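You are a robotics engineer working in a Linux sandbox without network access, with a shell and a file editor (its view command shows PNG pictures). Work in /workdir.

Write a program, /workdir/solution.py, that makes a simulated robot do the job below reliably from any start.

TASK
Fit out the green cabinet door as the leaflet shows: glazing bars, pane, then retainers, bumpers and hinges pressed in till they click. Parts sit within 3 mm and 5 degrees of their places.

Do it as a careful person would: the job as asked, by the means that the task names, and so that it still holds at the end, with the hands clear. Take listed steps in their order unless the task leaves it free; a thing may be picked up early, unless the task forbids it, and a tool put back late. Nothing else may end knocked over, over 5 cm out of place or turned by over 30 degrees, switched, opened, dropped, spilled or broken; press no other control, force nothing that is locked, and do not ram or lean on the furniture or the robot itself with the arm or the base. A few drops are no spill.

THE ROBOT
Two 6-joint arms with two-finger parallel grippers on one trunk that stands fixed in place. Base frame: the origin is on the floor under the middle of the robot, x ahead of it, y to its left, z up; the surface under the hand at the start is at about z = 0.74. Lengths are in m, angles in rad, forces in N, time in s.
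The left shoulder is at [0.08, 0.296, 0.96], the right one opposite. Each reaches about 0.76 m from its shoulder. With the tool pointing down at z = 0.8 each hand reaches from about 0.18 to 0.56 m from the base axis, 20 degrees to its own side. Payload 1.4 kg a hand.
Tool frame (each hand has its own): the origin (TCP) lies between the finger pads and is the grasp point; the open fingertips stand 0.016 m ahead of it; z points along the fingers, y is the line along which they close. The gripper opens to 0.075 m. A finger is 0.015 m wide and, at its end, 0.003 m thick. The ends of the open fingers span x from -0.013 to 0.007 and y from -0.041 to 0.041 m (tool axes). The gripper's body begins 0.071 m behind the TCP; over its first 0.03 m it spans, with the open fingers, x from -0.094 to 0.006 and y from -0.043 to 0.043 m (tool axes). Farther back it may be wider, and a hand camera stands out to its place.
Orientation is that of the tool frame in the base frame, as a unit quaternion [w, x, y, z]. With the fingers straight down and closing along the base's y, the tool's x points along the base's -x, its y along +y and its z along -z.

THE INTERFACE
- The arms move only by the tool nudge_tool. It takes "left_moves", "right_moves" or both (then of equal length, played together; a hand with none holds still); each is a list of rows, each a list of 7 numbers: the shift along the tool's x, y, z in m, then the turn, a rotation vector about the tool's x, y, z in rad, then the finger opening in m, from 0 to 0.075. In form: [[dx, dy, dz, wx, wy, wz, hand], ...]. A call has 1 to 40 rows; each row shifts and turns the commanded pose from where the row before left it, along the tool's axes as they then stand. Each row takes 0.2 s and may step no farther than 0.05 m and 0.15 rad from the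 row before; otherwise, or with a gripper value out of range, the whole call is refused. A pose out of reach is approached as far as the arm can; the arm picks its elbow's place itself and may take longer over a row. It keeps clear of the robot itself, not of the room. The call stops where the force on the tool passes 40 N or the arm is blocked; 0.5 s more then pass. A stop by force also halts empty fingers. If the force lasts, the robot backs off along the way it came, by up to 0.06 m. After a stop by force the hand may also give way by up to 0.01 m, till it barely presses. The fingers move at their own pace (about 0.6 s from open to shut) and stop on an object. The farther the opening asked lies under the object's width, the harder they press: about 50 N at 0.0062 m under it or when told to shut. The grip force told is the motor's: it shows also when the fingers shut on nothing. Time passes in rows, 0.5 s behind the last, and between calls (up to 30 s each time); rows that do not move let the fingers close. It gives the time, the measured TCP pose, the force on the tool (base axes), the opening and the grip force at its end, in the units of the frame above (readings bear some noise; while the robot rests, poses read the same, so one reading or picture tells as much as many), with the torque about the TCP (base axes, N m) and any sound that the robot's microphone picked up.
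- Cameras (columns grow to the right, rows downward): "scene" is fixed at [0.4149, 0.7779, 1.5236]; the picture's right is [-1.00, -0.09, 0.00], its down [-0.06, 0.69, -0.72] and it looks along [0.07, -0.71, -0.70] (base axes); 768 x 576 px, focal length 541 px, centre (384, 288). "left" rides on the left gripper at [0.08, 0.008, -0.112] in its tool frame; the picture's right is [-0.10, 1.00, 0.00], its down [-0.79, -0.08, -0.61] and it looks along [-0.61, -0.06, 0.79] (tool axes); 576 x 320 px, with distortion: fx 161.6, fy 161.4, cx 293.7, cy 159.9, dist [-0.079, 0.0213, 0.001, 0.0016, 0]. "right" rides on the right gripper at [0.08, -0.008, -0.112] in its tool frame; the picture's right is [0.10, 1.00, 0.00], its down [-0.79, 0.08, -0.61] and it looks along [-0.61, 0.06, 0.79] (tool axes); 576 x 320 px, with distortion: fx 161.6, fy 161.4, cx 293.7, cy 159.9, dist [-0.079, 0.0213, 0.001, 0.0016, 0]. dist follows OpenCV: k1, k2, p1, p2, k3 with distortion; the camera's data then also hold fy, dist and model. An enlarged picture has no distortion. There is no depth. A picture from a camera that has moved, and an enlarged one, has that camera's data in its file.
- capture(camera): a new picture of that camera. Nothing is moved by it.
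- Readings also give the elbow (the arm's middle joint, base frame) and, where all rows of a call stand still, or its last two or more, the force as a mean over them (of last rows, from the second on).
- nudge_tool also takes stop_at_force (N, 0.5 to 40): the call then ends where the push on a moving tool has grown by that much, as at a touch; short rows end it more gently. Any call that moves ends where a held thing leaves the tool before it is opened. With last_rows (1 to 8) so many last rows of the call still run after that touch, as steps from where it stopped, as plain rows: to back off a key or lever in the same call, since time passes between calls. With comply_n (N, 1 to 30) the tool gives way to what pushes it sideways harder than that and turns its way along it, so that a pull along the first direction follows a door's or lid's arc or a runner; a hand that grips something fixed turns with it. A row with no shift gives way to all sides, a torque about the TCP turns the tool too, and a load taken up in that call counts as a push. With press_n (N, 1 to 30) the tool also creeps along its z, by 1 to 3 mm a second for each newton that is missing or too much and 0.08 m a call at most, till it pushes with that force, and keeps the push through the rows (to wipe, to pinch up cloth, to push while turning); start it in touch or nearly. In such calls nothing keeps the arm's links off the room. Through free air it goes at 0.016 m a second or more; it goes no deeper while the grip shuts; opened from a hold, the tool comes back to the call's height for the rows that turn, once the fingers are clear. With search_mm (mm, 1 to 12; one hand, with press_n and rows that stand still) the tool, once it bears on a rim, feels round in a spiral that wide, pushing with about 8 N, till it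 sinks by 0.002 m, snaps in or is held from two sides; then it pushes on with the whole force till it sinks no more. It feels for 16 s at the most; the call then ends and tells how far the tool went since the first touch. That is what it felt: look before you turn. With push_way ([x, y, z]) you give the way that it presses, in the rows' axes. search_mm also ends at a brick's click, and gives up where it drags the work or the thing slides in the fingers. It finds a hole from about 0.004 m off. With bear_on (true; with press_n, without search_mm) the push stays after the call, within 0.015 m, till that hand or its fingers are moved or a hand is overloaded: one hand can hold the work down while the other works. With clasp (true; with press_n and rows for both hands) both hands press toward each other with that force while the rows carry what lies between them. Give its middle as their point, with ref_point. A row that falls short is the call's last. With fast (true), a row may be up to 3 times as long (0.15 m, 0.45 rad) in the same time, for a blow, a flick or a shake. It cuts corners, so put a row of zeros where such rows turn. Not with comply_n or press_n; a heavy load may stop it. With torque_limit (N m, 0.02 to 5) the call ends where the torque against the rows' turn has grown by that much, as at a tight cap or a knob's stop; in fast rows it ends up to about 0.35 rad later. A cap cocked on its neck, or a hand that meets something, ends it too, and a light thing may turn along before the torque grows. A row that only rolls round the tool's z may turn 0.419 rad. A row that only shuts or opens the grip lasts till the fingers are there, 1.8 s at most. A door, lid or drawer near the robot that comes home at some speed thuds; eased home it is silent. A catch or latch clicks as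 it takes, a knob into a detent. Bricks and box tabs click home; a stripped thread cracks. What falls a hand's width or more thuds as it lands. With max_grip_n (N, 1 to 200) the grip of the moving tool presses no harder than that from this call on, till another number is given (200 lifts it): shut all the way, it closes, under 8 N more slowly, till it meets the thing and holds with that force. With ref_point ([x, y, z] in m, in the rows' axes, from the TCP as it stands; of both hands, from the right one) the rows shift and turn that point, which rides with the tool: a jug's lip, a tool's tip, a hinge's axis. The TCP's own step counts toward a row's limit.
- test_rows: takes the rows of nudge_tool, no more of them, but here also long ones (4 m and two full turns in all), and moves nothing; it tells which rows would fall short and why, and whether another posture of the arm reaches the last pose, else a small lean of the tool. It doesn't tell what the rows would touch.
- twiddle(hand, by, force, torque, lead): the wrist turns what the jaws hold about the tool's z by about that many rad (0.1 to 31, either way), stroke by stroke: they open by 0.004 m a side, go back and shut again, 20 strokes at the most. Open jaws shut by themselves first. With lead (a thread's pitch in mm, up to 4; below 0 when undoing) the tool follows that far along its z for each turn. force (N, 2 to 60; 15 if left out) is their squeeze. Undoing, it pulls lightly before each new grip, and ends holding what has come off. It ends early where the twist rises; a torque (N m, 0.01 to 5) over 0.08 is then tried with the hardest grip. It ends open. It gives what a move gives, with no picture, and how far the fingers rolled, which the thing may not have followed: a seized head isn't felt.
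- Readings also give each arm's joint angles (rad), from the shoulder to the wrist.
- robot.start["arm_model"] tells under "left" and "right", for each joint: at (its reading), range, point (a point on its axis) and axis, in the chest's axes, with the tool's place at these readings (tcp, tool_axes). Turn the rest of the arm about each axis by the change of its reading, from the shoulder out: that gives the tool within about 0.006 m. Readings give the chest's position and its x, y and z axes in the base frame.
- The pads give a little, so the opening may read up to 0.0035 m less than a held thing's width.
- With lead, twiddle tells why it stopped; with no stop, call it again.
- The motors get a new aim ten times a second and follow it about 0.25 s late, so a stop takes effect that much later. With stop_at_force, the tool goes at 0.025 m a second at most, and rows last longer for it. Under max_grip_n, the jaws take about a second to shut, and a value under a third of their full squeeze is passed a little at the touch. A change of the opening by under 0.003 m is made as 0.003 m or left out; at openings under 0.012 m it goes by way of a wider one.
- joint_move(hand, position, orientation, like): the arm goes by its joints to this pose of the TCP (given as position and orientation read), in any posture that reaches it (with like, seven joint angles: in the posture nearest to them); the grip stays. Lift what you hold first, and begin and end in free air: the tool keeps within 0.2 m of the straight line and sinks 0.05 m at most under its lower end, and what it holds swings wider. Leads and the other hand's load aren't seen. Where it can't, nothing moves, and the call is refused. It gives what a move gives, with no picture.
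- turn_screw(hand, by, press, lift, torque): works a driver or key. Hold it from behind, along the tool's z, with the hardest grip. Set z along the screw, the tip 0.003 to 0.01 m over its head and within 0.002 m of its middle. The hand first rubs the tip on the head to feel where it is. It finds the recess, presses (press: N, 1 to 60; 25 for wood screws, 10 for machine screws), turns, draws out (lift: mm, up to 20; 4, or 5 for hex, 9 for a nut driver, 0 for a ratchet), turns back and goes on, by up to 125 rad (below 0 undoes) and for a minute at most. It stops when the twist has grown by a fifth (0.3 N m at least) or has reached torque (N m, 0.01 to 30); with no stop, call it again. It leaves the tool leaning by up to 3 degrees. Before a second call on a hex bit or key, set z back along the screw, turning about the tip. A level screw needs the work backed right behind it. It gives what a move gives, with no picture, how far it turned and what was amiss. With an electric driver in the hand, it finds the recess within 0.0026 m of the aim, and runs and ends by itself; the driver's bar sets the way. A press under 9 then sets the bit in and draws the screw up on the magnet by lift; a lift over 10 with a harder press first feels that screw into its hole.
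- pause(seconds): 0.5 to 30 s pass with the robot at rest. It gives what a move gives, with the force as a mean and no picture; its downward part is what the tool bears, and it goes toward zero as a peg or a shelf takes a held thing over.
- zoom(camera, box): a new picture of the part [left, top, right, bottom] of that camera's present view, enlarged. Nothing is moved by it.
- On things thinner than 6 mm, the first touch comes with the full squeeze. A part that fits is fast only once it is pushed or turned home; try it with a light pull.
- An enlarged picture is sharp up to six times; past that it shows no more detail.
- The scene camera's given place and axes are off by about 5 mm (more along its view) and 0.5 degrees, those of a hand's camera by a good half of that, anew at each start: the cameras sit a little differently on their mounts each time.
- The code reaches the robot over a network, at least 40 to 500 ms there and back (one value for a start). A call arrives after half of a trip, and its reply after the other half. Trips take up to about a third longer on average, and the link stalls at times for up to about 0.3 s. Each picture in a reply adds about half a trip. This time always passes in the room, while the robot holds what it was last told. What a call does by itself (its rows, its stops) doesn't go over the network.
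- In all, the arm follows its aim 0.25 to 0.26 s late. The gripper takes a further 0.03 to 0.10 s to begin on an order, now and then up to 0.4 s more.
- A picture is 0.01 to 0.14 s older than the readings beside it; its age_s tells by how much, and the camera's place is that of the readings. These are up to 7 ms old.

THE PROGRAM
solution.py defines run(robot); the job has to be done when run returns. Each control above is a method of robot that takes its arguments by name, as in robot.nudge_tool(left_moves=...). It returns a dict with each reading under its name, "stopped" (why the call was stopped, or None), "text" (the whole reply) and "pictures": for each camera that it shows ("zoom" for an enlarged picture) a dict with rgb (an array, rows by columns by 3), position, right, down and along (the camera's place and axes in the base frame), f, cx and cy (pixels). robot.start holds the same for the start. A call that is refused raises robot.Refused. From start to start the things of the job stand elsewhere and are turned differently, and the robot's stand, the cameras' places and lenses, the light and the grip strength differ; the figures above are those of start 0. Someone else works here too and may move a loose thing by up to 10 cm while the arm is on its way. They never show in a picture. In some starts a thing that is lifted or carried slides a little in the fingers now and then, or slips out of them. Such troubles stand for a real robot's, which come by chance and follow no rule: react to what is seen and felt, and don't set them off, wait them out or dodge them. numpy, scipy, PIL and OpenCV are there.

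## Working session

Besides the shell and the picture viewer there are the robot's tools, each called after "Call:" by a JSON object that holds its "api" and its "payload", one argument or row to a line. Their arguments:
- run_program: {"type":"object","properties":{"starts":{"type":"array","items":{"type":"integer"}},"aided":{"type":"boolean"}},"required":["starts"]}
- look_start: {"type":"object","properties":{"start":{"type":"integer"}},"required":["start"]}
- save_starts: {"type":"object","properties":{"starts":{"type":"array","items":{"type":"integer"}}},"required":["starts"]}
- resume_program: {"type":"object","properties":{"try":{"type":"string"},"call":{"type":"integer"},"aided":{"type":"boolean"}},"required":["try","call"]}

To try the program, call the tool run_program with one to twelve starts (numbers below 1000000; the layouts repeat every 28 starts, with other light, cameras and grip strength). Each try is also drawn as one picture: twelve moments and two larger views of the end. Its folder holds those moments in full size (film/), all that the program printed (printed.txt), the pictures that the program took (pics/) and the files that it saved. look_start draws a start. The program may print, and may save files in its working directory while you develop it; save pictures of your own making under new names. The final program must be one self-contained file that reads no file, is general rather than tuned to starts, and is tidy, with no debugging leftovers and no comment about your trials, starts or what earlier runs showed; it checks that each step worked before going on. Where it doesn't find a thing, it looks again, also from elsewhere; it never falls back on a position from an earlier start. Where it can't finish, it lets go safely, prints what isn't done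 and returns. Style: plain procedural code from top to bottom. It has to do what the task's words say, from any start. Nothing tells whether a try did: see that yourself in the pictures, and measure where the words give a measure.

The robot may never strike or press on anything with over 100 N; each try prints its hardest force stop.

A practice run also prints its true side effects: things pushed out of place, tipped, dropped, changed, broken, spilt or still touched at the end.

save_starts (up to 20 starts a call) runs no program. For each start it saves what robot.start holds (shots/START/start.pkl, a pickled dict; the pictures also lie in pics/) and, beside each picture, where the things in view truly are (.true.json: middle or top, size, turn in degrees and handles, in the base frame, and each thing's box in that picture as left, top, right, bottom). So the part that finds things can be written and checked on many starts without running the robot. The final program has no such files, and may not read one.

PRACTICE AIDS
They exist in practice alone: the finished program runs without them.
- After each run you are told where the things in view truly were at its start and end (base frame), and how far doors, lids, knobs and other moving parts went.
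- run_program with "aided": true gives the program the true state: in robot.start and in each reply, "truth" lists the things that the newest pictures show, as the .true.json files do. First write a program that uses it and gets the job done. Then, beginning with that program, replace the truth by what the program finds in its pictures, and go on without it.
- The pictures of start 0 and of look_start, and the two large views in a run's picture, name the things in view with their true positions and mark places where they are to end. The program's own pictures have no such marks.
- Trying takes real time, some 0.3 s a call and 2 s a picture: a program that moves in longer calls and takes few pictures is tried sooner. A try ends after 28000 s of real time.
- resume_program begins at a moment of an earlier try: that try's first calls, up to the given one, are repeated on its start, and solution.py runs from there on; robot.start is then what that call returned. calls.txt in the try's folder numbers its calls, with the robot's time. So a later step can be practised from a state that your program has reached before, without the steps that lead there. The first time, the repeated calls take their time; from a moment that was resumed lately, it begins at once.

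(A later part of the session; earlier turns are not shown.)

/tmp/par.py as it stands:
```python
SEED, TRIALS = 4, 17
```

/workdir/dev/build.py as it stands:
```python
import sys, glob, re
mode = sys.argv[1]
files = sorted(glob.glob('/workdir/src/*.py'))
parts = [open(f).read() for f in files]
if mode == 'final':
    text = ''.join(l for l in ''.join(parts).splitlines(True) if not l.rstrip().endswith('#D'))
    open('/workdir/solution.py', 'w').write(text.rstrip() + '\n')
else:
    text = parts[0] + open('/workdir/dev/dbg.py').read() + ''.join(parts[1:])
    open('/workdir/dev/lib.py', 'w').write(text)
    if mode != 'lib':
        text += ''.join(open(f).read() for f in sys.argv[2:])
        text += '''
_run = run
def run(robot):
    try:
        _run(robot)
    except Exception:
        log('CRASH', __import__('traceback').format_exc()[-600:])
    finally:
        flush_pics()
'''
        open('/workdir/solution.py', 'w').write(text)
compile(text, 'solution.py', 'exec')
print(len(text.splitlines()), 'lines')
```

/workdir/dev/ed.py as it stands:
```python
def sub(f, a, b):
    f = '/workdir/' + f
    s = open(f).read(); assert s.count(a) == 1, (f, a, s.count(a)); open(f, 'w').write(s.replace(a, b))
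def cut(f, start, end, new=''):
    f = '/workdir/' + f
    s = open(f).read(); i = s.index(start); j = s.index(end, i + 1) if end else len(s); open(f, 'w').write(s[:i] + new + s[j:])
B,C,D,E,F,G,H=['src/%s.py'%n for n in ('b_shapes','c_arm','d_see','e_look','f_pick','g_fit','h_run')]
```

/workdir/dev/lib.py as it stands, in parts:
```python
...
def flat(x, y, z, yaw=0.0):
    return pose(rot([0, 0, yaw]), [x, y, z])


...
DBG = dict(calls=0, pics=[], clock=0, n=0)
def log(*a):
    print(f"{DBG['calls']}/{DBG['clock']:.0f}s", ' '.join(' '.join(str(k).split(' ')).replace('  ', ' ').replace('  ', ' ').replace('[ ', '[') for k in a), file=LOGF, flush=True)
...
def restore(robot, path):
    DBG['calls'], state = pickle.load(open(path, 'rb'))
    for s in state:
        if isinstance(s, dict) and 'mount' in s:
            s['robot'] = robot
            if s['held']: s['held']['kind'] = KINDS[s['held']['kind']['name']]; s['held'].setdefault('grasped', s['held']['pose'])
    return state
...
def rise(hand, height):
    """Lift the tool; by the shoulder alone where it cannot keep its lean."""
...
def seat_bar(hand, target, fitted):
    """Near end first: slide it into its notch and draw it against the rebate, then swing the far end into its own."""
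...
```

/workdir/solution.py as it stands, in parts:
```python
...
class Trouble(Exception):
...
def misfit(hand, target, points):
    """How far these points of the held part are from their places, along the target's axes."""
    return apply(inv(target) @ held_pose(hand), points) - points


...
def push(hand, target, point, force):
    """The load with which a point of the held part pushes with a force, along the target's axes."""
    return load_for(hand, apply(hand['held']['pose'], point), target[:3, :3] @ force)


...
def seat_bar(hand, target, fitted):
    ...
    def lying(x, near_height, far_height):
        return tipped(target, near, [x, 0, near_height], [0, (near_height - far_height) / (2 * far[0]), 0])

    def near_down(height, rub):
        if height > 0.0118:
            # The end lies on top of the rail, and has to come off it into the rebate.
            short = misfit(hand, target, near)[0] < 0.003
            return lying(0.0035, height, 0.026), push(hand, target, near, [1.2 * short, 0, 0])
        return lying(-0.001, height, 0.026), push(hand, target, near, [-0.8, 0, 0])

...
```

```bash
cd /workdir; grep -v "  door\|  held\|  part" runs/088_start177/log.txt | cut -c1-110
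```

```text
243/132s  hover [-0.3 -0.4 -3.7 -6.3 -14.3 -4.5]
245/132s  at [-1.1 -0.7 31.2 -9.8 -31.4 2.7] truth 0 2 42 y-89 t2 est [-0.6 1.3 42.2] 2
251/143s  work [0. 0.] [2.6 1.9 11.6] 3 -2 31 y-89 t3
253/146s  work [0. 0.] [2.1 1.9 11.2] 2 -1 32 y-90 t4
255/148s  work [-0. -0.7] [0.4 -0.6 9.2] 0 1 30 y-90 t4
257/151s  work [-0. -0.] [0.7 -0.5 3.4] 0 1 24 y-90 t4
259/154s  work [-0. -0.] [1.1 -0.5 1.5] -1 1 25 y-90 t5
260/154s  work [0. 0.] [-0.2 -2.4 27.5] -1 1 25 y-90 t5
262/158s  work [0. 0.] [-0.1 -1.4 25.3] 0 1 23 y-90 t5
264/160s  work [0. 0.] [-0.1 -0.9 22.8] 0 1 22 y-90 t5
266/163s  work [0. 0.] [0. -0.8 19.9] 0 1 20 y-90 t4
268/166s  work [0. 0.] [0.1 -0.7 19.1] 0 1 20 y-90 t4
270/169s  work [-0. 0.7] [0.1 0. 15.7] 0 1 18 y-89 t3
272/172s  work [-0. 0.] [0.1 -1.4 13.7] 0 1 17 y-90 t3
274/175s  work [-0. 0.] [0.1 -1.2 11.2] 0 1 16 y-90 t2
276/177s  work [-0. 0.] [0.1 -1.2 10.7] 0 1 16 y-90 t2
278/180s  work [-0. 0.7] [0.1 -1.3 9.3] 0 1 15 y-90 t2
280/183s  work [-0. 1.] [0. -1.2 8.6] 0 1 14 y-90 t2
282/186s  work [-0. 1.2] [0. -1.2 6.9] 0 1 13 y-90 t1
284/188s  work [-0. 0.] [-0. -1.3 4.9] 0 1 12 y-90 t1
286/191s  work [-0. 0.] [-0.1 -1.2 4.4] 0 1 12 y-90 t1
288/194s  work [-0. 0.7] [-0.2 -1.2 1.8] 0 1 11 y-90 t0
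291/199s  seated [-0.2 -0.3 -1.1] [-0.2 -1.3 1.6] [-0.2 -0.5 -0.5] 0 1 11 y-90 t0
291/199s RESULT True
295/203s  at [-1.9 1. 35.6 -8.2 -48.7 13.3] truth 1 3 47 y-89 t3 est [1. 2.2 46.5] 3
301/214s  work [0. 0.] [3.1 -0.4 9.4] 0 -1 32 y-90 t4
303/217s  work [0. 0.] [1. -0.4 2.7] -2 1 23 y-90 t4
304/217s  work [0. 0.] [0.2 -3.1 22. ] -2 1 23 y-90 t4
306/220s  work [0. 0.] [0.2 -1.8 20. ] -1 1 21 y-90 t4
308/224s  work [0. 0.] [0.3 -0.9 18.5] -1 1 20 y-90 t4
310/226s  work [-0. 0.7] [0.3 0.3 15.3] 0 1 18 y-90 t3
312/229s  work [-0. 0.] [0.3 -0.9 11.6] -1 1 16 y-90 t2
314/232s  work [-0. 0.] [0.3 -0.8 8.7] -1 1 15 y-90 t2
316/235s  work [-0. 0.] [0.1 -0.8 5. ] -1 1 13 y-90 t1
318/238s  work [-0. 0.] [-0. -0.8 2.3] -1 1 11 y-90 t0
321/243s  seated [-0. 0.2 -1. ] [-0.1 0.1 1.1] [-0.1 0.2 -0.5] 0 1 11 y-90 t0
321/243s RESULT True
323/247s  hover [4.6 8.6 -15.4 4.2 5.3 0.1]
325/247s  at [-1.6 0.1 35.2 -5.6 -50.8 7.5] truth 0 3 46 y-90 t3 est [0.1 1.9 46.2] 3
331/258s  work [0. 0.] [2.5 0.9 11.3] 1 0 31 y-90 t4
333/261s  work [0. 0.] [2. 1.2 11.1] 0 0 32 y-90 t4
335/264s  work [-0. -0.7] [0.6 -0.6 10.3] -2 2 31 y-90 t4
337/267s  work [-0. -1.] [0.8 -0.6 7.7] -2 1 28 y-90 t4
339/270s  work [-0. -0.] [1. -0.7 5.9] -2 1 28 y-90 t4
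341/272s  work [-0. -0.] [1.2 -0.7 4.6] -1 1 27 y-90 t5
343/275s  work [-0. -0.7] [1.5 -0.3 0.1] -2 1 23 y-90 t5
344/275s  work [0. 0.] [0.2 -3. 25.4] -2 1 23 y-90 t5
346/279s  work [0. 0.] [0.2 -2.3 23.3] -2 1 22 y-90 t5
348/282s  work [0. 0.] [0.3 -1.6 20.4] -1 1 20 y-90 t4
350/285s  work [0. 0.] [0.4 -0.8 17.3] -1 1 19 y-90 t4
352/288s  work [0. 0.] [0.4 -1.5 15.2] -1 1 18 y-90 t3
354/290s  work [0. 0.] [0.4 -1.4 13.5] -1 1 17 y-90 t3
356/293s  work [0. 0.] [0.4 -1.2 13.5] -1 1 17 y-90 t3
358/296s  work [-0. 0.7] [0.4 -1. 13.3] -1 1 17 y-90 t3
360/299s  work [-0. 1.] [0.4 0.3 11.5] 0 1 16 y-90 t2
362/302s  work [-0. 0.] [0.3 -0.6 8.2] -1 1 15 y-90 t2
364/304s  work [-0. 0.] [0.3 -0.7 5.2] -1 1 13 y-90 t1
366/307s  work [-0. 0.] [0.1 -0.6 1.4] -1 1 11 y-90 t0
369/312s  seated [0. 0.2 0.7] [0. 0.3 0.9] [-0. 0.3 0.7] 0 1 12 y-90 t0
369/312s RESULT True
371/316s  hover [4.1 10.4 -9.4 3.2 1.3 -0.6]
373/316s  at [-1.7 2.5 37.5 1.2 -47.6 13.8] truth 2 4 48 y-89 t2 est [2.4 2. 48.5] 3
379/328s  work [0. 0.] [1.6 1.4 11.1] 1 1 30 y-90 t3
381/330s  work [0. 0.] [1.2 1.5 10.8] 1 2 31 y-90 t4
383/333s  work [-0. -0.7] [1.3 1.4 10.7] 0 2 31 y-91 t4
385/336s  work [-0. -1.] [1.2 0.8 10.7] 0 2 31 y-90 t4
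387/339s  work [-0. -1.2] [1.3 0.5 10.7] 0 2 31 y-90 t4
389/342s  work [-0. -1.5] [1.2 -0.9 10.5] -1 2 31 y-90 t4
391/345s  work [-0. -1.7] [1.4 -0.9 9.2] -2 2 30 y-91 t4
393/348s  work [-0. -2.] [1.4 -0.8 9.2] -2 2 30 y-90 t4
395/350s  work [-0. 0.7] [1.5 0.2 8. ] -1 2 29 y-90 t4
397/353s  work [-0. 1.] [1.6 0.2 7.6] -1 2 29 y-90 t4
399/356s  work [-0. 1.2] [1.6 0.1 7.6] -1 2 29 y-90 t4
401/359s  work [-0. 1.5] [1.6 0.1 7.5] -1 2 29 y-90 t4
403/362s  work [-0. 1.7] [1.6 0.2 6.7] 0 1 29 y-90 t4
405/364s  work [-0. 2.] [1.6 0.1 6.7] 1 1 28 y-90 t4
407/367s  work [-0. -0.7] [1.8 -0.8 4.6] 0 1 27 y-90 t4
409/370s  work [-0. -0.] [2.2 -0.4 3.1] -1 1 27 y-91 t5
411/373s  work [-0. -0.] [2.2 0.3 0.8] 0 1 25 y-90 t5
413/376s  draw [2.3 0.5 -0.8]
415/378s  draw [2.2 0.5 -0.7]
417/381s  draw [2.2 0.4 -0.6]
418/381s  work [0. 0.] [0.8 -0.9 26.7] 1 1 24 y-90 t5
420/385s  work [0. 0.] [0.9 -2.5 25.8] 0 1 23 y-91 t5
422/388s  work [-0. 0.7] [1. -0.2 23.6] 1 1 22 y-90 t5
424/390s  work [-0. 0.] [1. -3. 21.9] -1 1 21 y-91 t4
426/393s  work [-0. 0.] [1. -1.7 21.8] 0 1 21 y-90 t4
428/396s  work [-0. 0.7] [1. -0.7 21.1] 0 1 21 y-90 t4
430/399s  work [-0. 1.] [1. -0.9 20.7] 0 1 21 y-90 t4
432/402s  work [-0. 1.2] [1. -0.7 20.5] 0 1 21 y-90 t4
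434/405s  work [-0. 1.5] [1. -0.5 20.2] 1 1 20 y-90 t4
436/407s  work [-0. 1.7] [1. -0.3 20.3] 1 1 21 y-90 t4
438/410s  work [-0. 2.] [1. 0. 20.4] 1 1 21 y-90 t4
440/413s  work [-0. 0.7] [1.1 -1.6 18.8] 0 1 19 y-90 t4
442/416s  work [-0. 0.] [1.1 -1.7 16.5] 0 1 18 y-90 t3
444/419s  work [-0. 0.] [1.1 -2. 15.9] 0 1 19 y-90 t3
446/421s  work [-0. 0.7] [1.1 0.5 14.5] 1 1 18 y-90 t3
448/424s  work [-0. 1.] [1.1 -0.1 12.6] 1 1 17 y-90 t2
450/427s  work [-0. 0.] [1.1 -0.7 11.3] 1 1 16 y-90 t2
452/430s  work [-0. 0.7] [1. -0.4 9.3] 1 1 15 y-90 t2
454/433s  work [-0. 0.] [1. -0.5 8.3] 1 1 15 y-90 t1
456/435s  work [-0. 0.7] [1. -0.4 7.6] 1 1 14 y-90 t1
457/438s RESULT False
461/442s  at [-3.3 3. 35.7 -1.5 -48.1 10.7] truth 4 6 47 y-89 t2 est [3. 3.6 46.7] 3
467/453s  work [0. 0.] [2.4 2.1 10.5] 3 1 31 y-90 t4
469/456s  work [0. 0.] [2.1 2.3 10.3] 3 2 31 y-90 t4
471/459s  work [-0. -0.7] [2.1 1. 10.3] 1 2 31 y-91 t4
473/462s  work [-0. -1.] [2.2 -1.4 10.3] -1 2 32 y-91 t4
475/464s  work [-0. 0.7] [2.2 -0.1 10.2] 1 2 31 y-90 t4
477/467s  work [-0. 1.] [2.2 -0.1 9.4] 0 2 31 y-90 t4
479/470s  work [-0. 1.2] [2.3 -0. 8.8] 0 2 30 y-90 t4
481/473s  work [-0. 1.5] [2.4 -0.1 7. ] 0 2 29 y-90 t4
483/476s  work [-0. 0.] [2.9 -0.6 0.7] 0 1 23 y-90 t4
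485/479s  draw [3.3 -0.2 -0.4]
487/481s  draw [3.2 0. -1. ]
489/484s  draw [3.2 0.1 -1.2]
490/484s  work [0. 0.] [1.6 -1.5 27.9] 1 2 24 y-90 t6
492/488s  work [0. 0.] [1.5 -2.7 27.3] 0 1 23 y-91 t6
494/491s  work [-0. 0.7] [1.6 -1. 26.4] 1 2 23 y-90 t5
496/494s  work [-0. 1.] [1.6 -1.3 25.8] 1 1 23 y-90 t5
498/496s  work [-0. 1.2] [1.6 -1.2 25.7] 1 1 23 y-90 t5
500/499s  work [-0. 1.5] [1.7 -0.9 27.3] 1 1 24 y-90 t5
502/502s  work [-0. 1.7] [1.6 0.5 25.8] 2 1 23 y-90 t5
504/505s  work [-0. 2.] [1.6 -0.2 25.7] 1 1 23 y-90 t5
506/508s  work [-0. 0.7] [1.7 -2.2 25.3] 0 1 23 y-90 t5
508/511s  work [-0. 1.] [1.7 -1.9 25.4] 0 1 23 y-90 t5
510/514s  work [-0. 1.2] [1.7 -0.7 25.1] 0 1 23 y-90 t5
512/516s  work [-0. 1.5] [1.7 -0.8 25. ] 1 1 22 y-90 t5
514/519s  work [-0. 1.7] [1.7 -0.9 24.9] 1 1 22 y-90 t5
516/522s  work [-0. 2.] [1.7 -0.2 24.9] 1 1 22 y-90 t5
518/525s  work [-0. -0.7] [1.7 -6.7 24.1] -2 1 22 y-91 t5
520/528s  work [-0. 0.4] [1.7 -0.9 23.4] 1 1 21 y-90 t5
522/530s  work [-0. 0.7] [1.8 -2.3 23.2] 0 1 21 y-90 t5
524/533s  work [-0. 0.9] [1.8 -1.8 22.1] 0 1 21 y-90 t4
526/536s  work [-0. 1.2] [1.8 -1.5 22.1] 1 1 21 y-90 t4
528/539s  work [-0. 1.4] [1.8 1. 21.6] 2 1 20 y-90 t4
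529/542s RESULT False
533/545s  at [-5.5 5.4 32.6 10.2 -41.1 14.9] truth 7 9 43 y-89 t2 est [5.3 5.7 43.6] 2
539/557s  work [0. 0.] [2.5 -0.3 8.2] 1 1 26 y-90 t3
541/560s  work [0. 0.] [3.1 -1. -1.9] -1 1 20 y-91 t4
543/562s  draw [3.4 -0.7 -1.9]
545/565s  draw [3.5 -0.6 -1.9]
547/568s  draw [3.5 -0.6 -1.8]
548/568s  work [0. 0.] [1.9 -4.2 27.2] -1 1 23 y-91 t5
550/572s  work [0. 0.] [2. -3.9 25.6] -1 1 22 y-91 t5
552/574s  work [0. 0.] [2. -3.1 25.3] -1 1 22 y-90 t5
554/577s  work [-0. 0.7] [2. -3.1 24.2] -1 1 22 y-90 t5
556/580s  work [-0. 1.] [2.1 -0.3 23.8] 1 1 22 y-90 t5
558/583s  work [-0. 1.2] [2. -1.1 23.6] 0 1 22 y-90 t4
560/586s  work [-0. 1.5] [2. -1.1 23.5] 0 1 22 y-90 t4
562/588s  work [-0. 1.7] [2.1 -0.1 22.7] 1 1 21 y-90 t4
564/592s  work [-0. 2.] [2.1 -0.4 22.7] 1 1 21 y-90 t4
566/594s  work [-0. 0.7] [2.1 -3. 22. ] 0 1 21 y-91 t4
568/597s  work [-0. 1.] [2.1 -1.1 20.9] 1 1 20 y-90 t4
570/600s  work [-0. 1.2] [2.1 -0.9 20.4] 1 1 20 y-90 t4
572/603s  work [-0. 1.5] [2.1 -0.8 20.3] 1 1 20 y-90 t4
574/606s  work [-0. 1.7] [2.1 -0.7 21.3] 1 1 21 y-90 t4
576/609s  work [-0. 2.] [2.1 0.4 21.1] 2 1 21 y-90 t4
578/612s  work [-0. -0.7] [2.2 -5.1 19.4] -1 1 19 y-91 t4
580/614s  work [-0. -0.] [2.2 -3.8 18.2] -1 1 19 y-91 t3
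582/617s  work [-0. 0.7] [2.2 -1.8 16.9] 0 1 18 y-90 t3
584/620s  work [-0. 1.] [2.2 -1.6 16.4] 0 1 18 y-90 t3
586/623s  work [-0. 1.2] [2.2 -1.6 15.8] 0 1 18 y-90 t3
587/626s RESULT False
```

```bash
cd /workdir; grep "CHECKPOINT carried[012] " runs/087_start177/log.txt runs/084_start158/log.txt; cat > dev/e43.py <<'E'

_land = land
def land(hand, place, *a):
    _land(hand, place @ flat(-DBG['shift'], 0, 0), *a)
_work_in = work_in
def work_in(hand, target, fitted, point, *a):
    if point[0] > 0: return False
    r = _work_in(hand, target, fitted, point, *a); log('NEAR', r); return r
def run(robot):
    left, right, target, fitted = restore(robot, CK)
    hands = DBG['hands'] = dict(left=left, right=right); hand = left; DBG['part'] = 'bar'
    for shift in (0.003, 0.004, 0.005, 0.006, 0.008):
        DBG['shift'] = shift
        seat_bar(hand, target, fitted)
        rise(hand, 0.05)
E
echo "CK='/workdir/runs/087_start177/ck_carried0.pkl'" > /tmp/par.py; python3 dev/build.py dev /tmp/par.py dev/e43.py
```

```text
runs/087_start177/log.txt:71/130s CHECKPOINT carried0 71
runs/087_start177/log.txt:242/397s CHECKPOINT carried0 242
runs/087_start177/log.txt:298/489s CHECKPOINT carried1 298
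runs/087_start177/log.txt:362/588s CHECKPOINT carried2 362
runs/084_start158/log.txt:71/107s CHECKPOINT carried0 71
runs/084_start158/log.txt:154/212s CHECKPOINT carried1 154
runs/084_start158/log.txt:248/326s CHECKPOINT carried2 248
1778 lines
```

Call:
{"api": "resume_program", "payload": {
  "try": "087_start177",
  "call": 242,
  "aided": true
}}

```text
start 177: the program ran to its end; ended at 542 s after 97 calls; force stops 0; side effects: long bar is still touched; picture: runs/089_start177/film.png
truly, at the start (base frame, m): long glazing bar middle [0.508, 0.186, 0.746], turned -6.0 degrees; short glazing bar middle [0.502, 0.243, 0.746], turned -83.0 degrees; short glazing bar middle [0.505, 0.287, 0.746], turned -90.0 degrees; clear pane middle [0.532, -0.401, 0.757], turned 16.0 degrees; glass retainer middle [0.448, 0.393, 0.758], turned -77.0 degrees; glass retainer middle [0.499, 0.404, 0.758], turned -77.0 degrees; glass retainer middle [0.55, 0.416, 0.758], turned -77.0 degrees; glass retainer middle [0.458, 0.346, 0.758], turned -77.0 degrees; stem bumper middle [0.509, 0.358, 0.757], turned -77.0 degrees; stem bumper middle [0.56, 0.369, 0.757], turned -77.0 degrees; cup hinge middle [0.634, 0.258, 0.78], turned -97.0 degrees; cup hinge middle [0.696, 0.376, 0.78], turned -110.0 degrees; green door frame middle [0.535, -0.05, 0.751], turned -90.0 degrees; fittings block middle [0.504, 0.381, 0.748], turned -77.0 degrees
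truly, at the end (base frame, m): long glazing bar middle [0.528, -0.046, 0.804], turned -90.0 degrees; short glazing bar middle [0.502, 0.243, 0.746], turned -83.0 degrees; short glazing bar middle [0.505, 0.287, 0.746], turned -90.0 degrees; clear pane middle [0.532, -0.401, 0.757], turned 16.0 degrees; glass retainer middle [0.448, 0.393, 0.758], turned -77.0 degrees; glass retainer middle [0.499, 0.404, 0.758], turned -77.0 degrees; glass retainer middle [0.55, 0.416, 0.758], turned -77.0 degrees; glass retainer middle [0.458, 0.346, 0.758], turned -77.0 degrees; stem bumper middle [0.509, 0.358, 0.757], turned -77.0 degrees; stem bumper middle [0.56, 0.369, 0.757], turned -77.0 degrees; cup hinge middle [0.634, 0.258, 0.78], turned -97.0 degrees; cup hinge middle [0.696, 0.376, 0.78], turned -110.0 degrees; green door frame middle [0.534, -0.049, 0.751], turned -90.0 degrees; leaflet middle [0.812, 0.02, 0.873], turned -84.0 degrees; fittings block middle [0.504, 0.381, 0.748], turned -77.0 degrees
```

```bash
cd /workdir; grep  "work\|NEAR\|CRASH" runs/089_start177/log.txt | cut -c1-110;  echo "CK='/workdir/runs/084_start158/ck_carried1.pkl'" > /tmp/par.py; python3 dev/build.py dev /tmp/par.py dev/e43.py
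```

```text
250/409s  work [0. 0.] [-0.7 2.1 16.4] 2 2 33 y-90 t2
252/412s  work [0. 0.] [5.7 1.6 10.9] 1 -4 28 y-90 t2
254/415s  work [0. 0.] [2.4 3.1 10.8] 1 0 32 y-91 t4
256/418s  work [-0. -0.7] [0.2 1.1 10.8] 0 2 30 y-90 t3
258/421s  work [-0. -1.] [0.3 0.9 10.7] 0 2 31 y-90 t3
260/424s  work [-0. -1.2] [0.4 -0.5 8.2] -1 2 28 y-90 t3
262/426s  work [-0. -0.] [0.9 -0.4 2.4] -3 1 23 y-91 t4
262/426s NEAR True
271/441s  work [0. 0.] [-0.3 1.7 16.2] 1 2 33 y-90 t2
273/444s  work [0. 0.] [7.7 -0.6 10.7] -2 -6 27 y-90 t2
275/446s  work [0. 0.] [0.9 -0.5 2.9] -3 1 22 y-91 t3
275/446s NEAR True
284/460s  work [0. 0.] [-2. 2.3 16. ] 1 4 33 y-90 t2
286/463s  work [0. 0.] [7.6 -2.1 10.4] -4 -5 26 y-91 t2
288/466s  work [0. 0.] [1.4 -0.7 5.6] -3 1 26 y-91 t3
290/469s  work [0. 0.] [1.8 -0.3 -1.4] -2 1 21 y-90 t4
290/469s NEAR True
305/492s  work [0. 0.] [-2.3 1.1 15.4] 0 6 32 y-90 t2
307/494s  work [0. 0.] [6.4 -0.1 11.7] -1 -3 28 y-91 t2
309/497s  work [0. 0.] [2.3 -1. 4.6] -4 1 24 y-91 t3
311/500s  work [0. 0.] [2.9 -0.6 -1.6] -3 1 21 y-91 t5
311/500s NEAR True
326/522s  work [0. 0.] [-4.5 -0.5 15.4] -1 8 34 y-90 t3
328/525s  work [0. 0.] [6.9 -4. 14.9] -6 -4 32 y-91 t2
330/528s  work [-0. 0.7] [3.3 -0.1 6. ] -1 0 23 y-90 t2
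332/531s  work [-0. 0.] [2.8 -0.5 -1.8] -4 1 20 y-91 t4
332/531s NEAR True
1778 lines
```

Call:
{"api": "resume_program", "payload": {
  "try": "084_start158",
  "call": 154,
  "aided": true
}}

```text
start 158: the program ran to its end; ended at 323 s after 93 calls; force stops 0; side effects: short bar0 is still touched; picture: runs/090_start158/film.png
truly, at the start (base frame, m): long glazing bar middle [0.48, 0.181, 0.746], turned 4.0 degrees; short glazing bar middle [0.465, 0.231, 0.746], turned -94.0 degrees; short glazing bar middle [0.439, 0.272, 0.746], turned -87.0 degrees; clear pane middle [0.596, -0.376, 0.757], turned 21.0 degrees; glass retainer middle [0.426, 0.412, 0.758], turned -104.0 degrees; glass retainer middle [0.476, 0.4, 0.758], turned -104.0 degrees; glass retainer middle [0.527, 0.388, 0.758], turned -104.0 degrees; glass retainer middle [0.414, 0.366, 0.758], turned -104.0 degrees; stem bumper middle [0.465, 0.353, 0.757], turned -104.0 degrees; stem bumper middle [0.515, 0.341, 0.757], turned -104.0 degrees; cup hinge middle [0.61, 0.251, 0.78], turned -86.0 degrees; cup hinge middle [0.689, 0.256, 0.78], turned -100.0 degrees; green door frame middle [0.535, -0.05, 0.751], turned -90.0 degrees; fittings block middle [0.471, 0.377, 0.748], turned -104.0 degrees
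truly, at the end (base frame, m): long glazing bar middle [0.535, -0.049, 0.751], turned -90.0 degrees; short glazing bar middle [0.532, -0.091, 0.803], turned -90.0 degrees; short glazing bar middle [0.439, 0.272, 0.746], turned -87.0 degrees; clear pane middle [0.596, -0.376, 0.757], turned 21.0 degrees; glass retainer middle [0.426, 0.412, 0.758], turned -104.0 degrees; glass retainer middle [0.476, 0.4, 0.758], turned -104.0 degrees; glass retainer middle [0.527, 0.388, 0.758], turned -104.0 degrees; glass retainer middle [0.414, 0.366, 0.758], turned -104.0 degrees; stem bumper middle [0.465, 0.353, 0.757], turned -104.0 degrees; stem bumper middle [0.515, 0.341, 0.757], turned -104.0 degrees; cup hinge middle [0.61, 0.251, 0.78], turned -86.0 degrees; cup hinge middle [0.689, 0.256, 0.78], turned -100.0 degrees; green door frame middle [0.534, -0.05, 0.751], turned -90.0 degrees; leaflet middle [0.846, 0.014, 0.873], turned -90.0 degrees
```

```bash
cd /workdir; grep  "work\|NEAR\|CRASH" runs/090_start158/log.txt | cut -c1-110
```

```text
162/222s  work [0. 0.] [1.5 -3.2 17.4] 2 -44 35 y-90 t5
164/225s  work [0. 0.] [8.1 3.5 15.1] 9 -36 31 y-89 t4
166/227s  work [0. 0.] [3.1 2.4 11.6] 3 -38 28 y-90 t4
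168/229s  work [0. 0.] [1.4 1.9 11.6] 1 -38 30 y-90 t5
170/231s  work [-0. -0.7] [-0.6 -5.1 12. ] -1 -45 31 y-90 t6
172/234s  work [0. 0.4] [-0.7 0.7 11.5] -1 -40 30 y-90 t5
174/236s  work [0. 0.7] [-0.3 0.6 8.5] -1 -40 27 y-90 t5
176/238s  work [0. 0.] [0.3 0.7 1.8] -1 -40 22 y-90 t6
176/238s NEAR True
183/247s  work [0. 0.] [1.3 -2.8 11.7] 1 -44 30 y-90 t5
185/250s  work [0. 0.] [1.3 -2.8 11.6] 0 -44 31 y-90 t6
187/252s  work [-0. 0.7] [1.1 -2.5 11.5] 0 -43 31 y-90 t6
189/254s  work [-0. 1.] [-0.4 0.7 11.1] -1 -40 30 y-90 t5
191/256s  work [-0. 1.2] [-0.3 0.6 11. ] -1 -40 30 y-90 t5
193/258s  work [-0. 1.5] [-0. 0.6 7.8] -1 -40 27 y-90 t5
195/261s  work [-0. 0.] [0.5 0.6 -0. ] -1 -40 20 y-90 t7
195/261s NEAR True
202/270s  work [0. 0.] [-2.5 0.7 16.7] -4 -40 34 y-90 t5
204/272s  work [0. 0.] [2.6 3.4 11.1] 2 -38 26 y-90 t2
206/274s  work [0. 0.] [2.8 3. 11.1] 2 -37 30 y-90 t5
208/276s  work [-0. -0.7] [-0. -0.4 9.6] -1 -41 28 y-90 t5
210/279s  work [-0. -1.] [0.3 -0.4 6.6] -1 -41 25 y-90 t5
212/281s  work [-0. -0.] [0.7 0.3 -0.8] -1 -41 19 y-90 t6
212/281s NEAR True
220/291s  work [0. 0.] [-4.1 1.4 16.6] -5 -39 33 y-90 t3
222/293s  work [0. 0.] [3.4 4. 15.8] 3 -37 30 y-90 t2
224/296s  work [-0. -0.7] [4. -0.4 10.5] 3 -41 26 y-90 t3
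226/298s  work [-0. -0.] [0.8 0.4 4.6] -1 -41 23 y-90 t5
228/300s  work [-0. -0.] [1. 0.7 -0.6] -1 -40 20 y-90 t7
228/300s NEAR True
236/310s  work [0. 0.] [-5. 0.5 16.6] -6 -41 33 y-90 t4
238/312s  work [0. 0.] [3. 2.2 11.2] 2 -39 25 y-90 t2
240/314s  work [0. 0.] [3.2 2.1 11.1] 2 -38 30 y-90 t5
242/317s  work [-0. -0.7] [-0.1 -0.6 10.7] -2 -41 29 y-90 t4
244/319s  work [-0. -1.] [0.3 -0.4 7.3] -1 -42 26 y-90 t5
246/321s  work [-0. -0.] [0.7 0. 2.7] -1 -41 22 y-90 t6
246/321s NEAR True
```

```bash
cd /workdir; PYTHONPATH=dev python3 - <<'E'
from ed import *
sub(G, """            short = misfit(hand, target, near)[0] < 0.003
            return lying(0.0035, height, 0.026), push(hand, target, near, [1.2 * short, 0, 0])
""", """            on_rail = misfit(hand, target, near)[0] < 0.003
            return lying(0.003, height, 0.026), push(hand, target, near, [1.0 * on_rail, 0, 0])
""")
E
python3 dev/build.py final; cp solution.py dev/final_091.py; cp -r src dev/src_091; awk 'length>120{print FILENAME": "FNR": "length}' solution.py; grep -n "#D\|DBG\|log(\|pickle\|open(\|truth\|true_part\|checkpoint" solution.py | grep -v "np.log("; diff dev/final_085.py solution.py
```

```text
1634 lines
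457,462c457,462
<     back = -ahead if ahead @ out > 0.5 else -out
<     for distance in (0, 0.01, 0.025, 0.05, 0.08):
<         nearer = flat(*distance * back) @ goal
<         if solve(hand, nearer, elbow=BENT) is not None:
<             return nearer
<     raise Trouble('a pose is out of reach')
---
>     for way in (ahead, out) if ahead @ out > 0.75 else (out,):
>         for distance in (0, 0.01, 0.025, 0.05, 0.08):
>             nearer = flat(*-distance * way) @ goal
>             if solve(hand, nearer, elbow=BENT) is not None:
>                 return nearer
>     return goal
466c466,472
<     glide(hand, drawn_in(hand, raised(tool(hand), height)), height / 4)
---
>     """Lift the tool; by the shoulder alone where it cannot keep its lean."""
>     goal = drawn_in(hand, raised(tool(hand), height))
>     if solve(hand, goal) is not None:
>         glide(hand, goal, height / 4)
>     else:
>         lift = np.eye(6)[1] * height / true_jacobian(hand, links(hand))[2, 1]
>         follow(hand, [links(hand) + lift * k for k in eased(6)])
1267a1274,1277
>         if height > 0.0118:
>             # The end lies on top of the rail, and has to come off it into the rebate.
>             on_rail = misfit(hand, target, near)[0] < 0.003
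>             return lying(0.003, height, 0.026), push(hand, target, near, [1.0 * on_rail, 0, 0])
```

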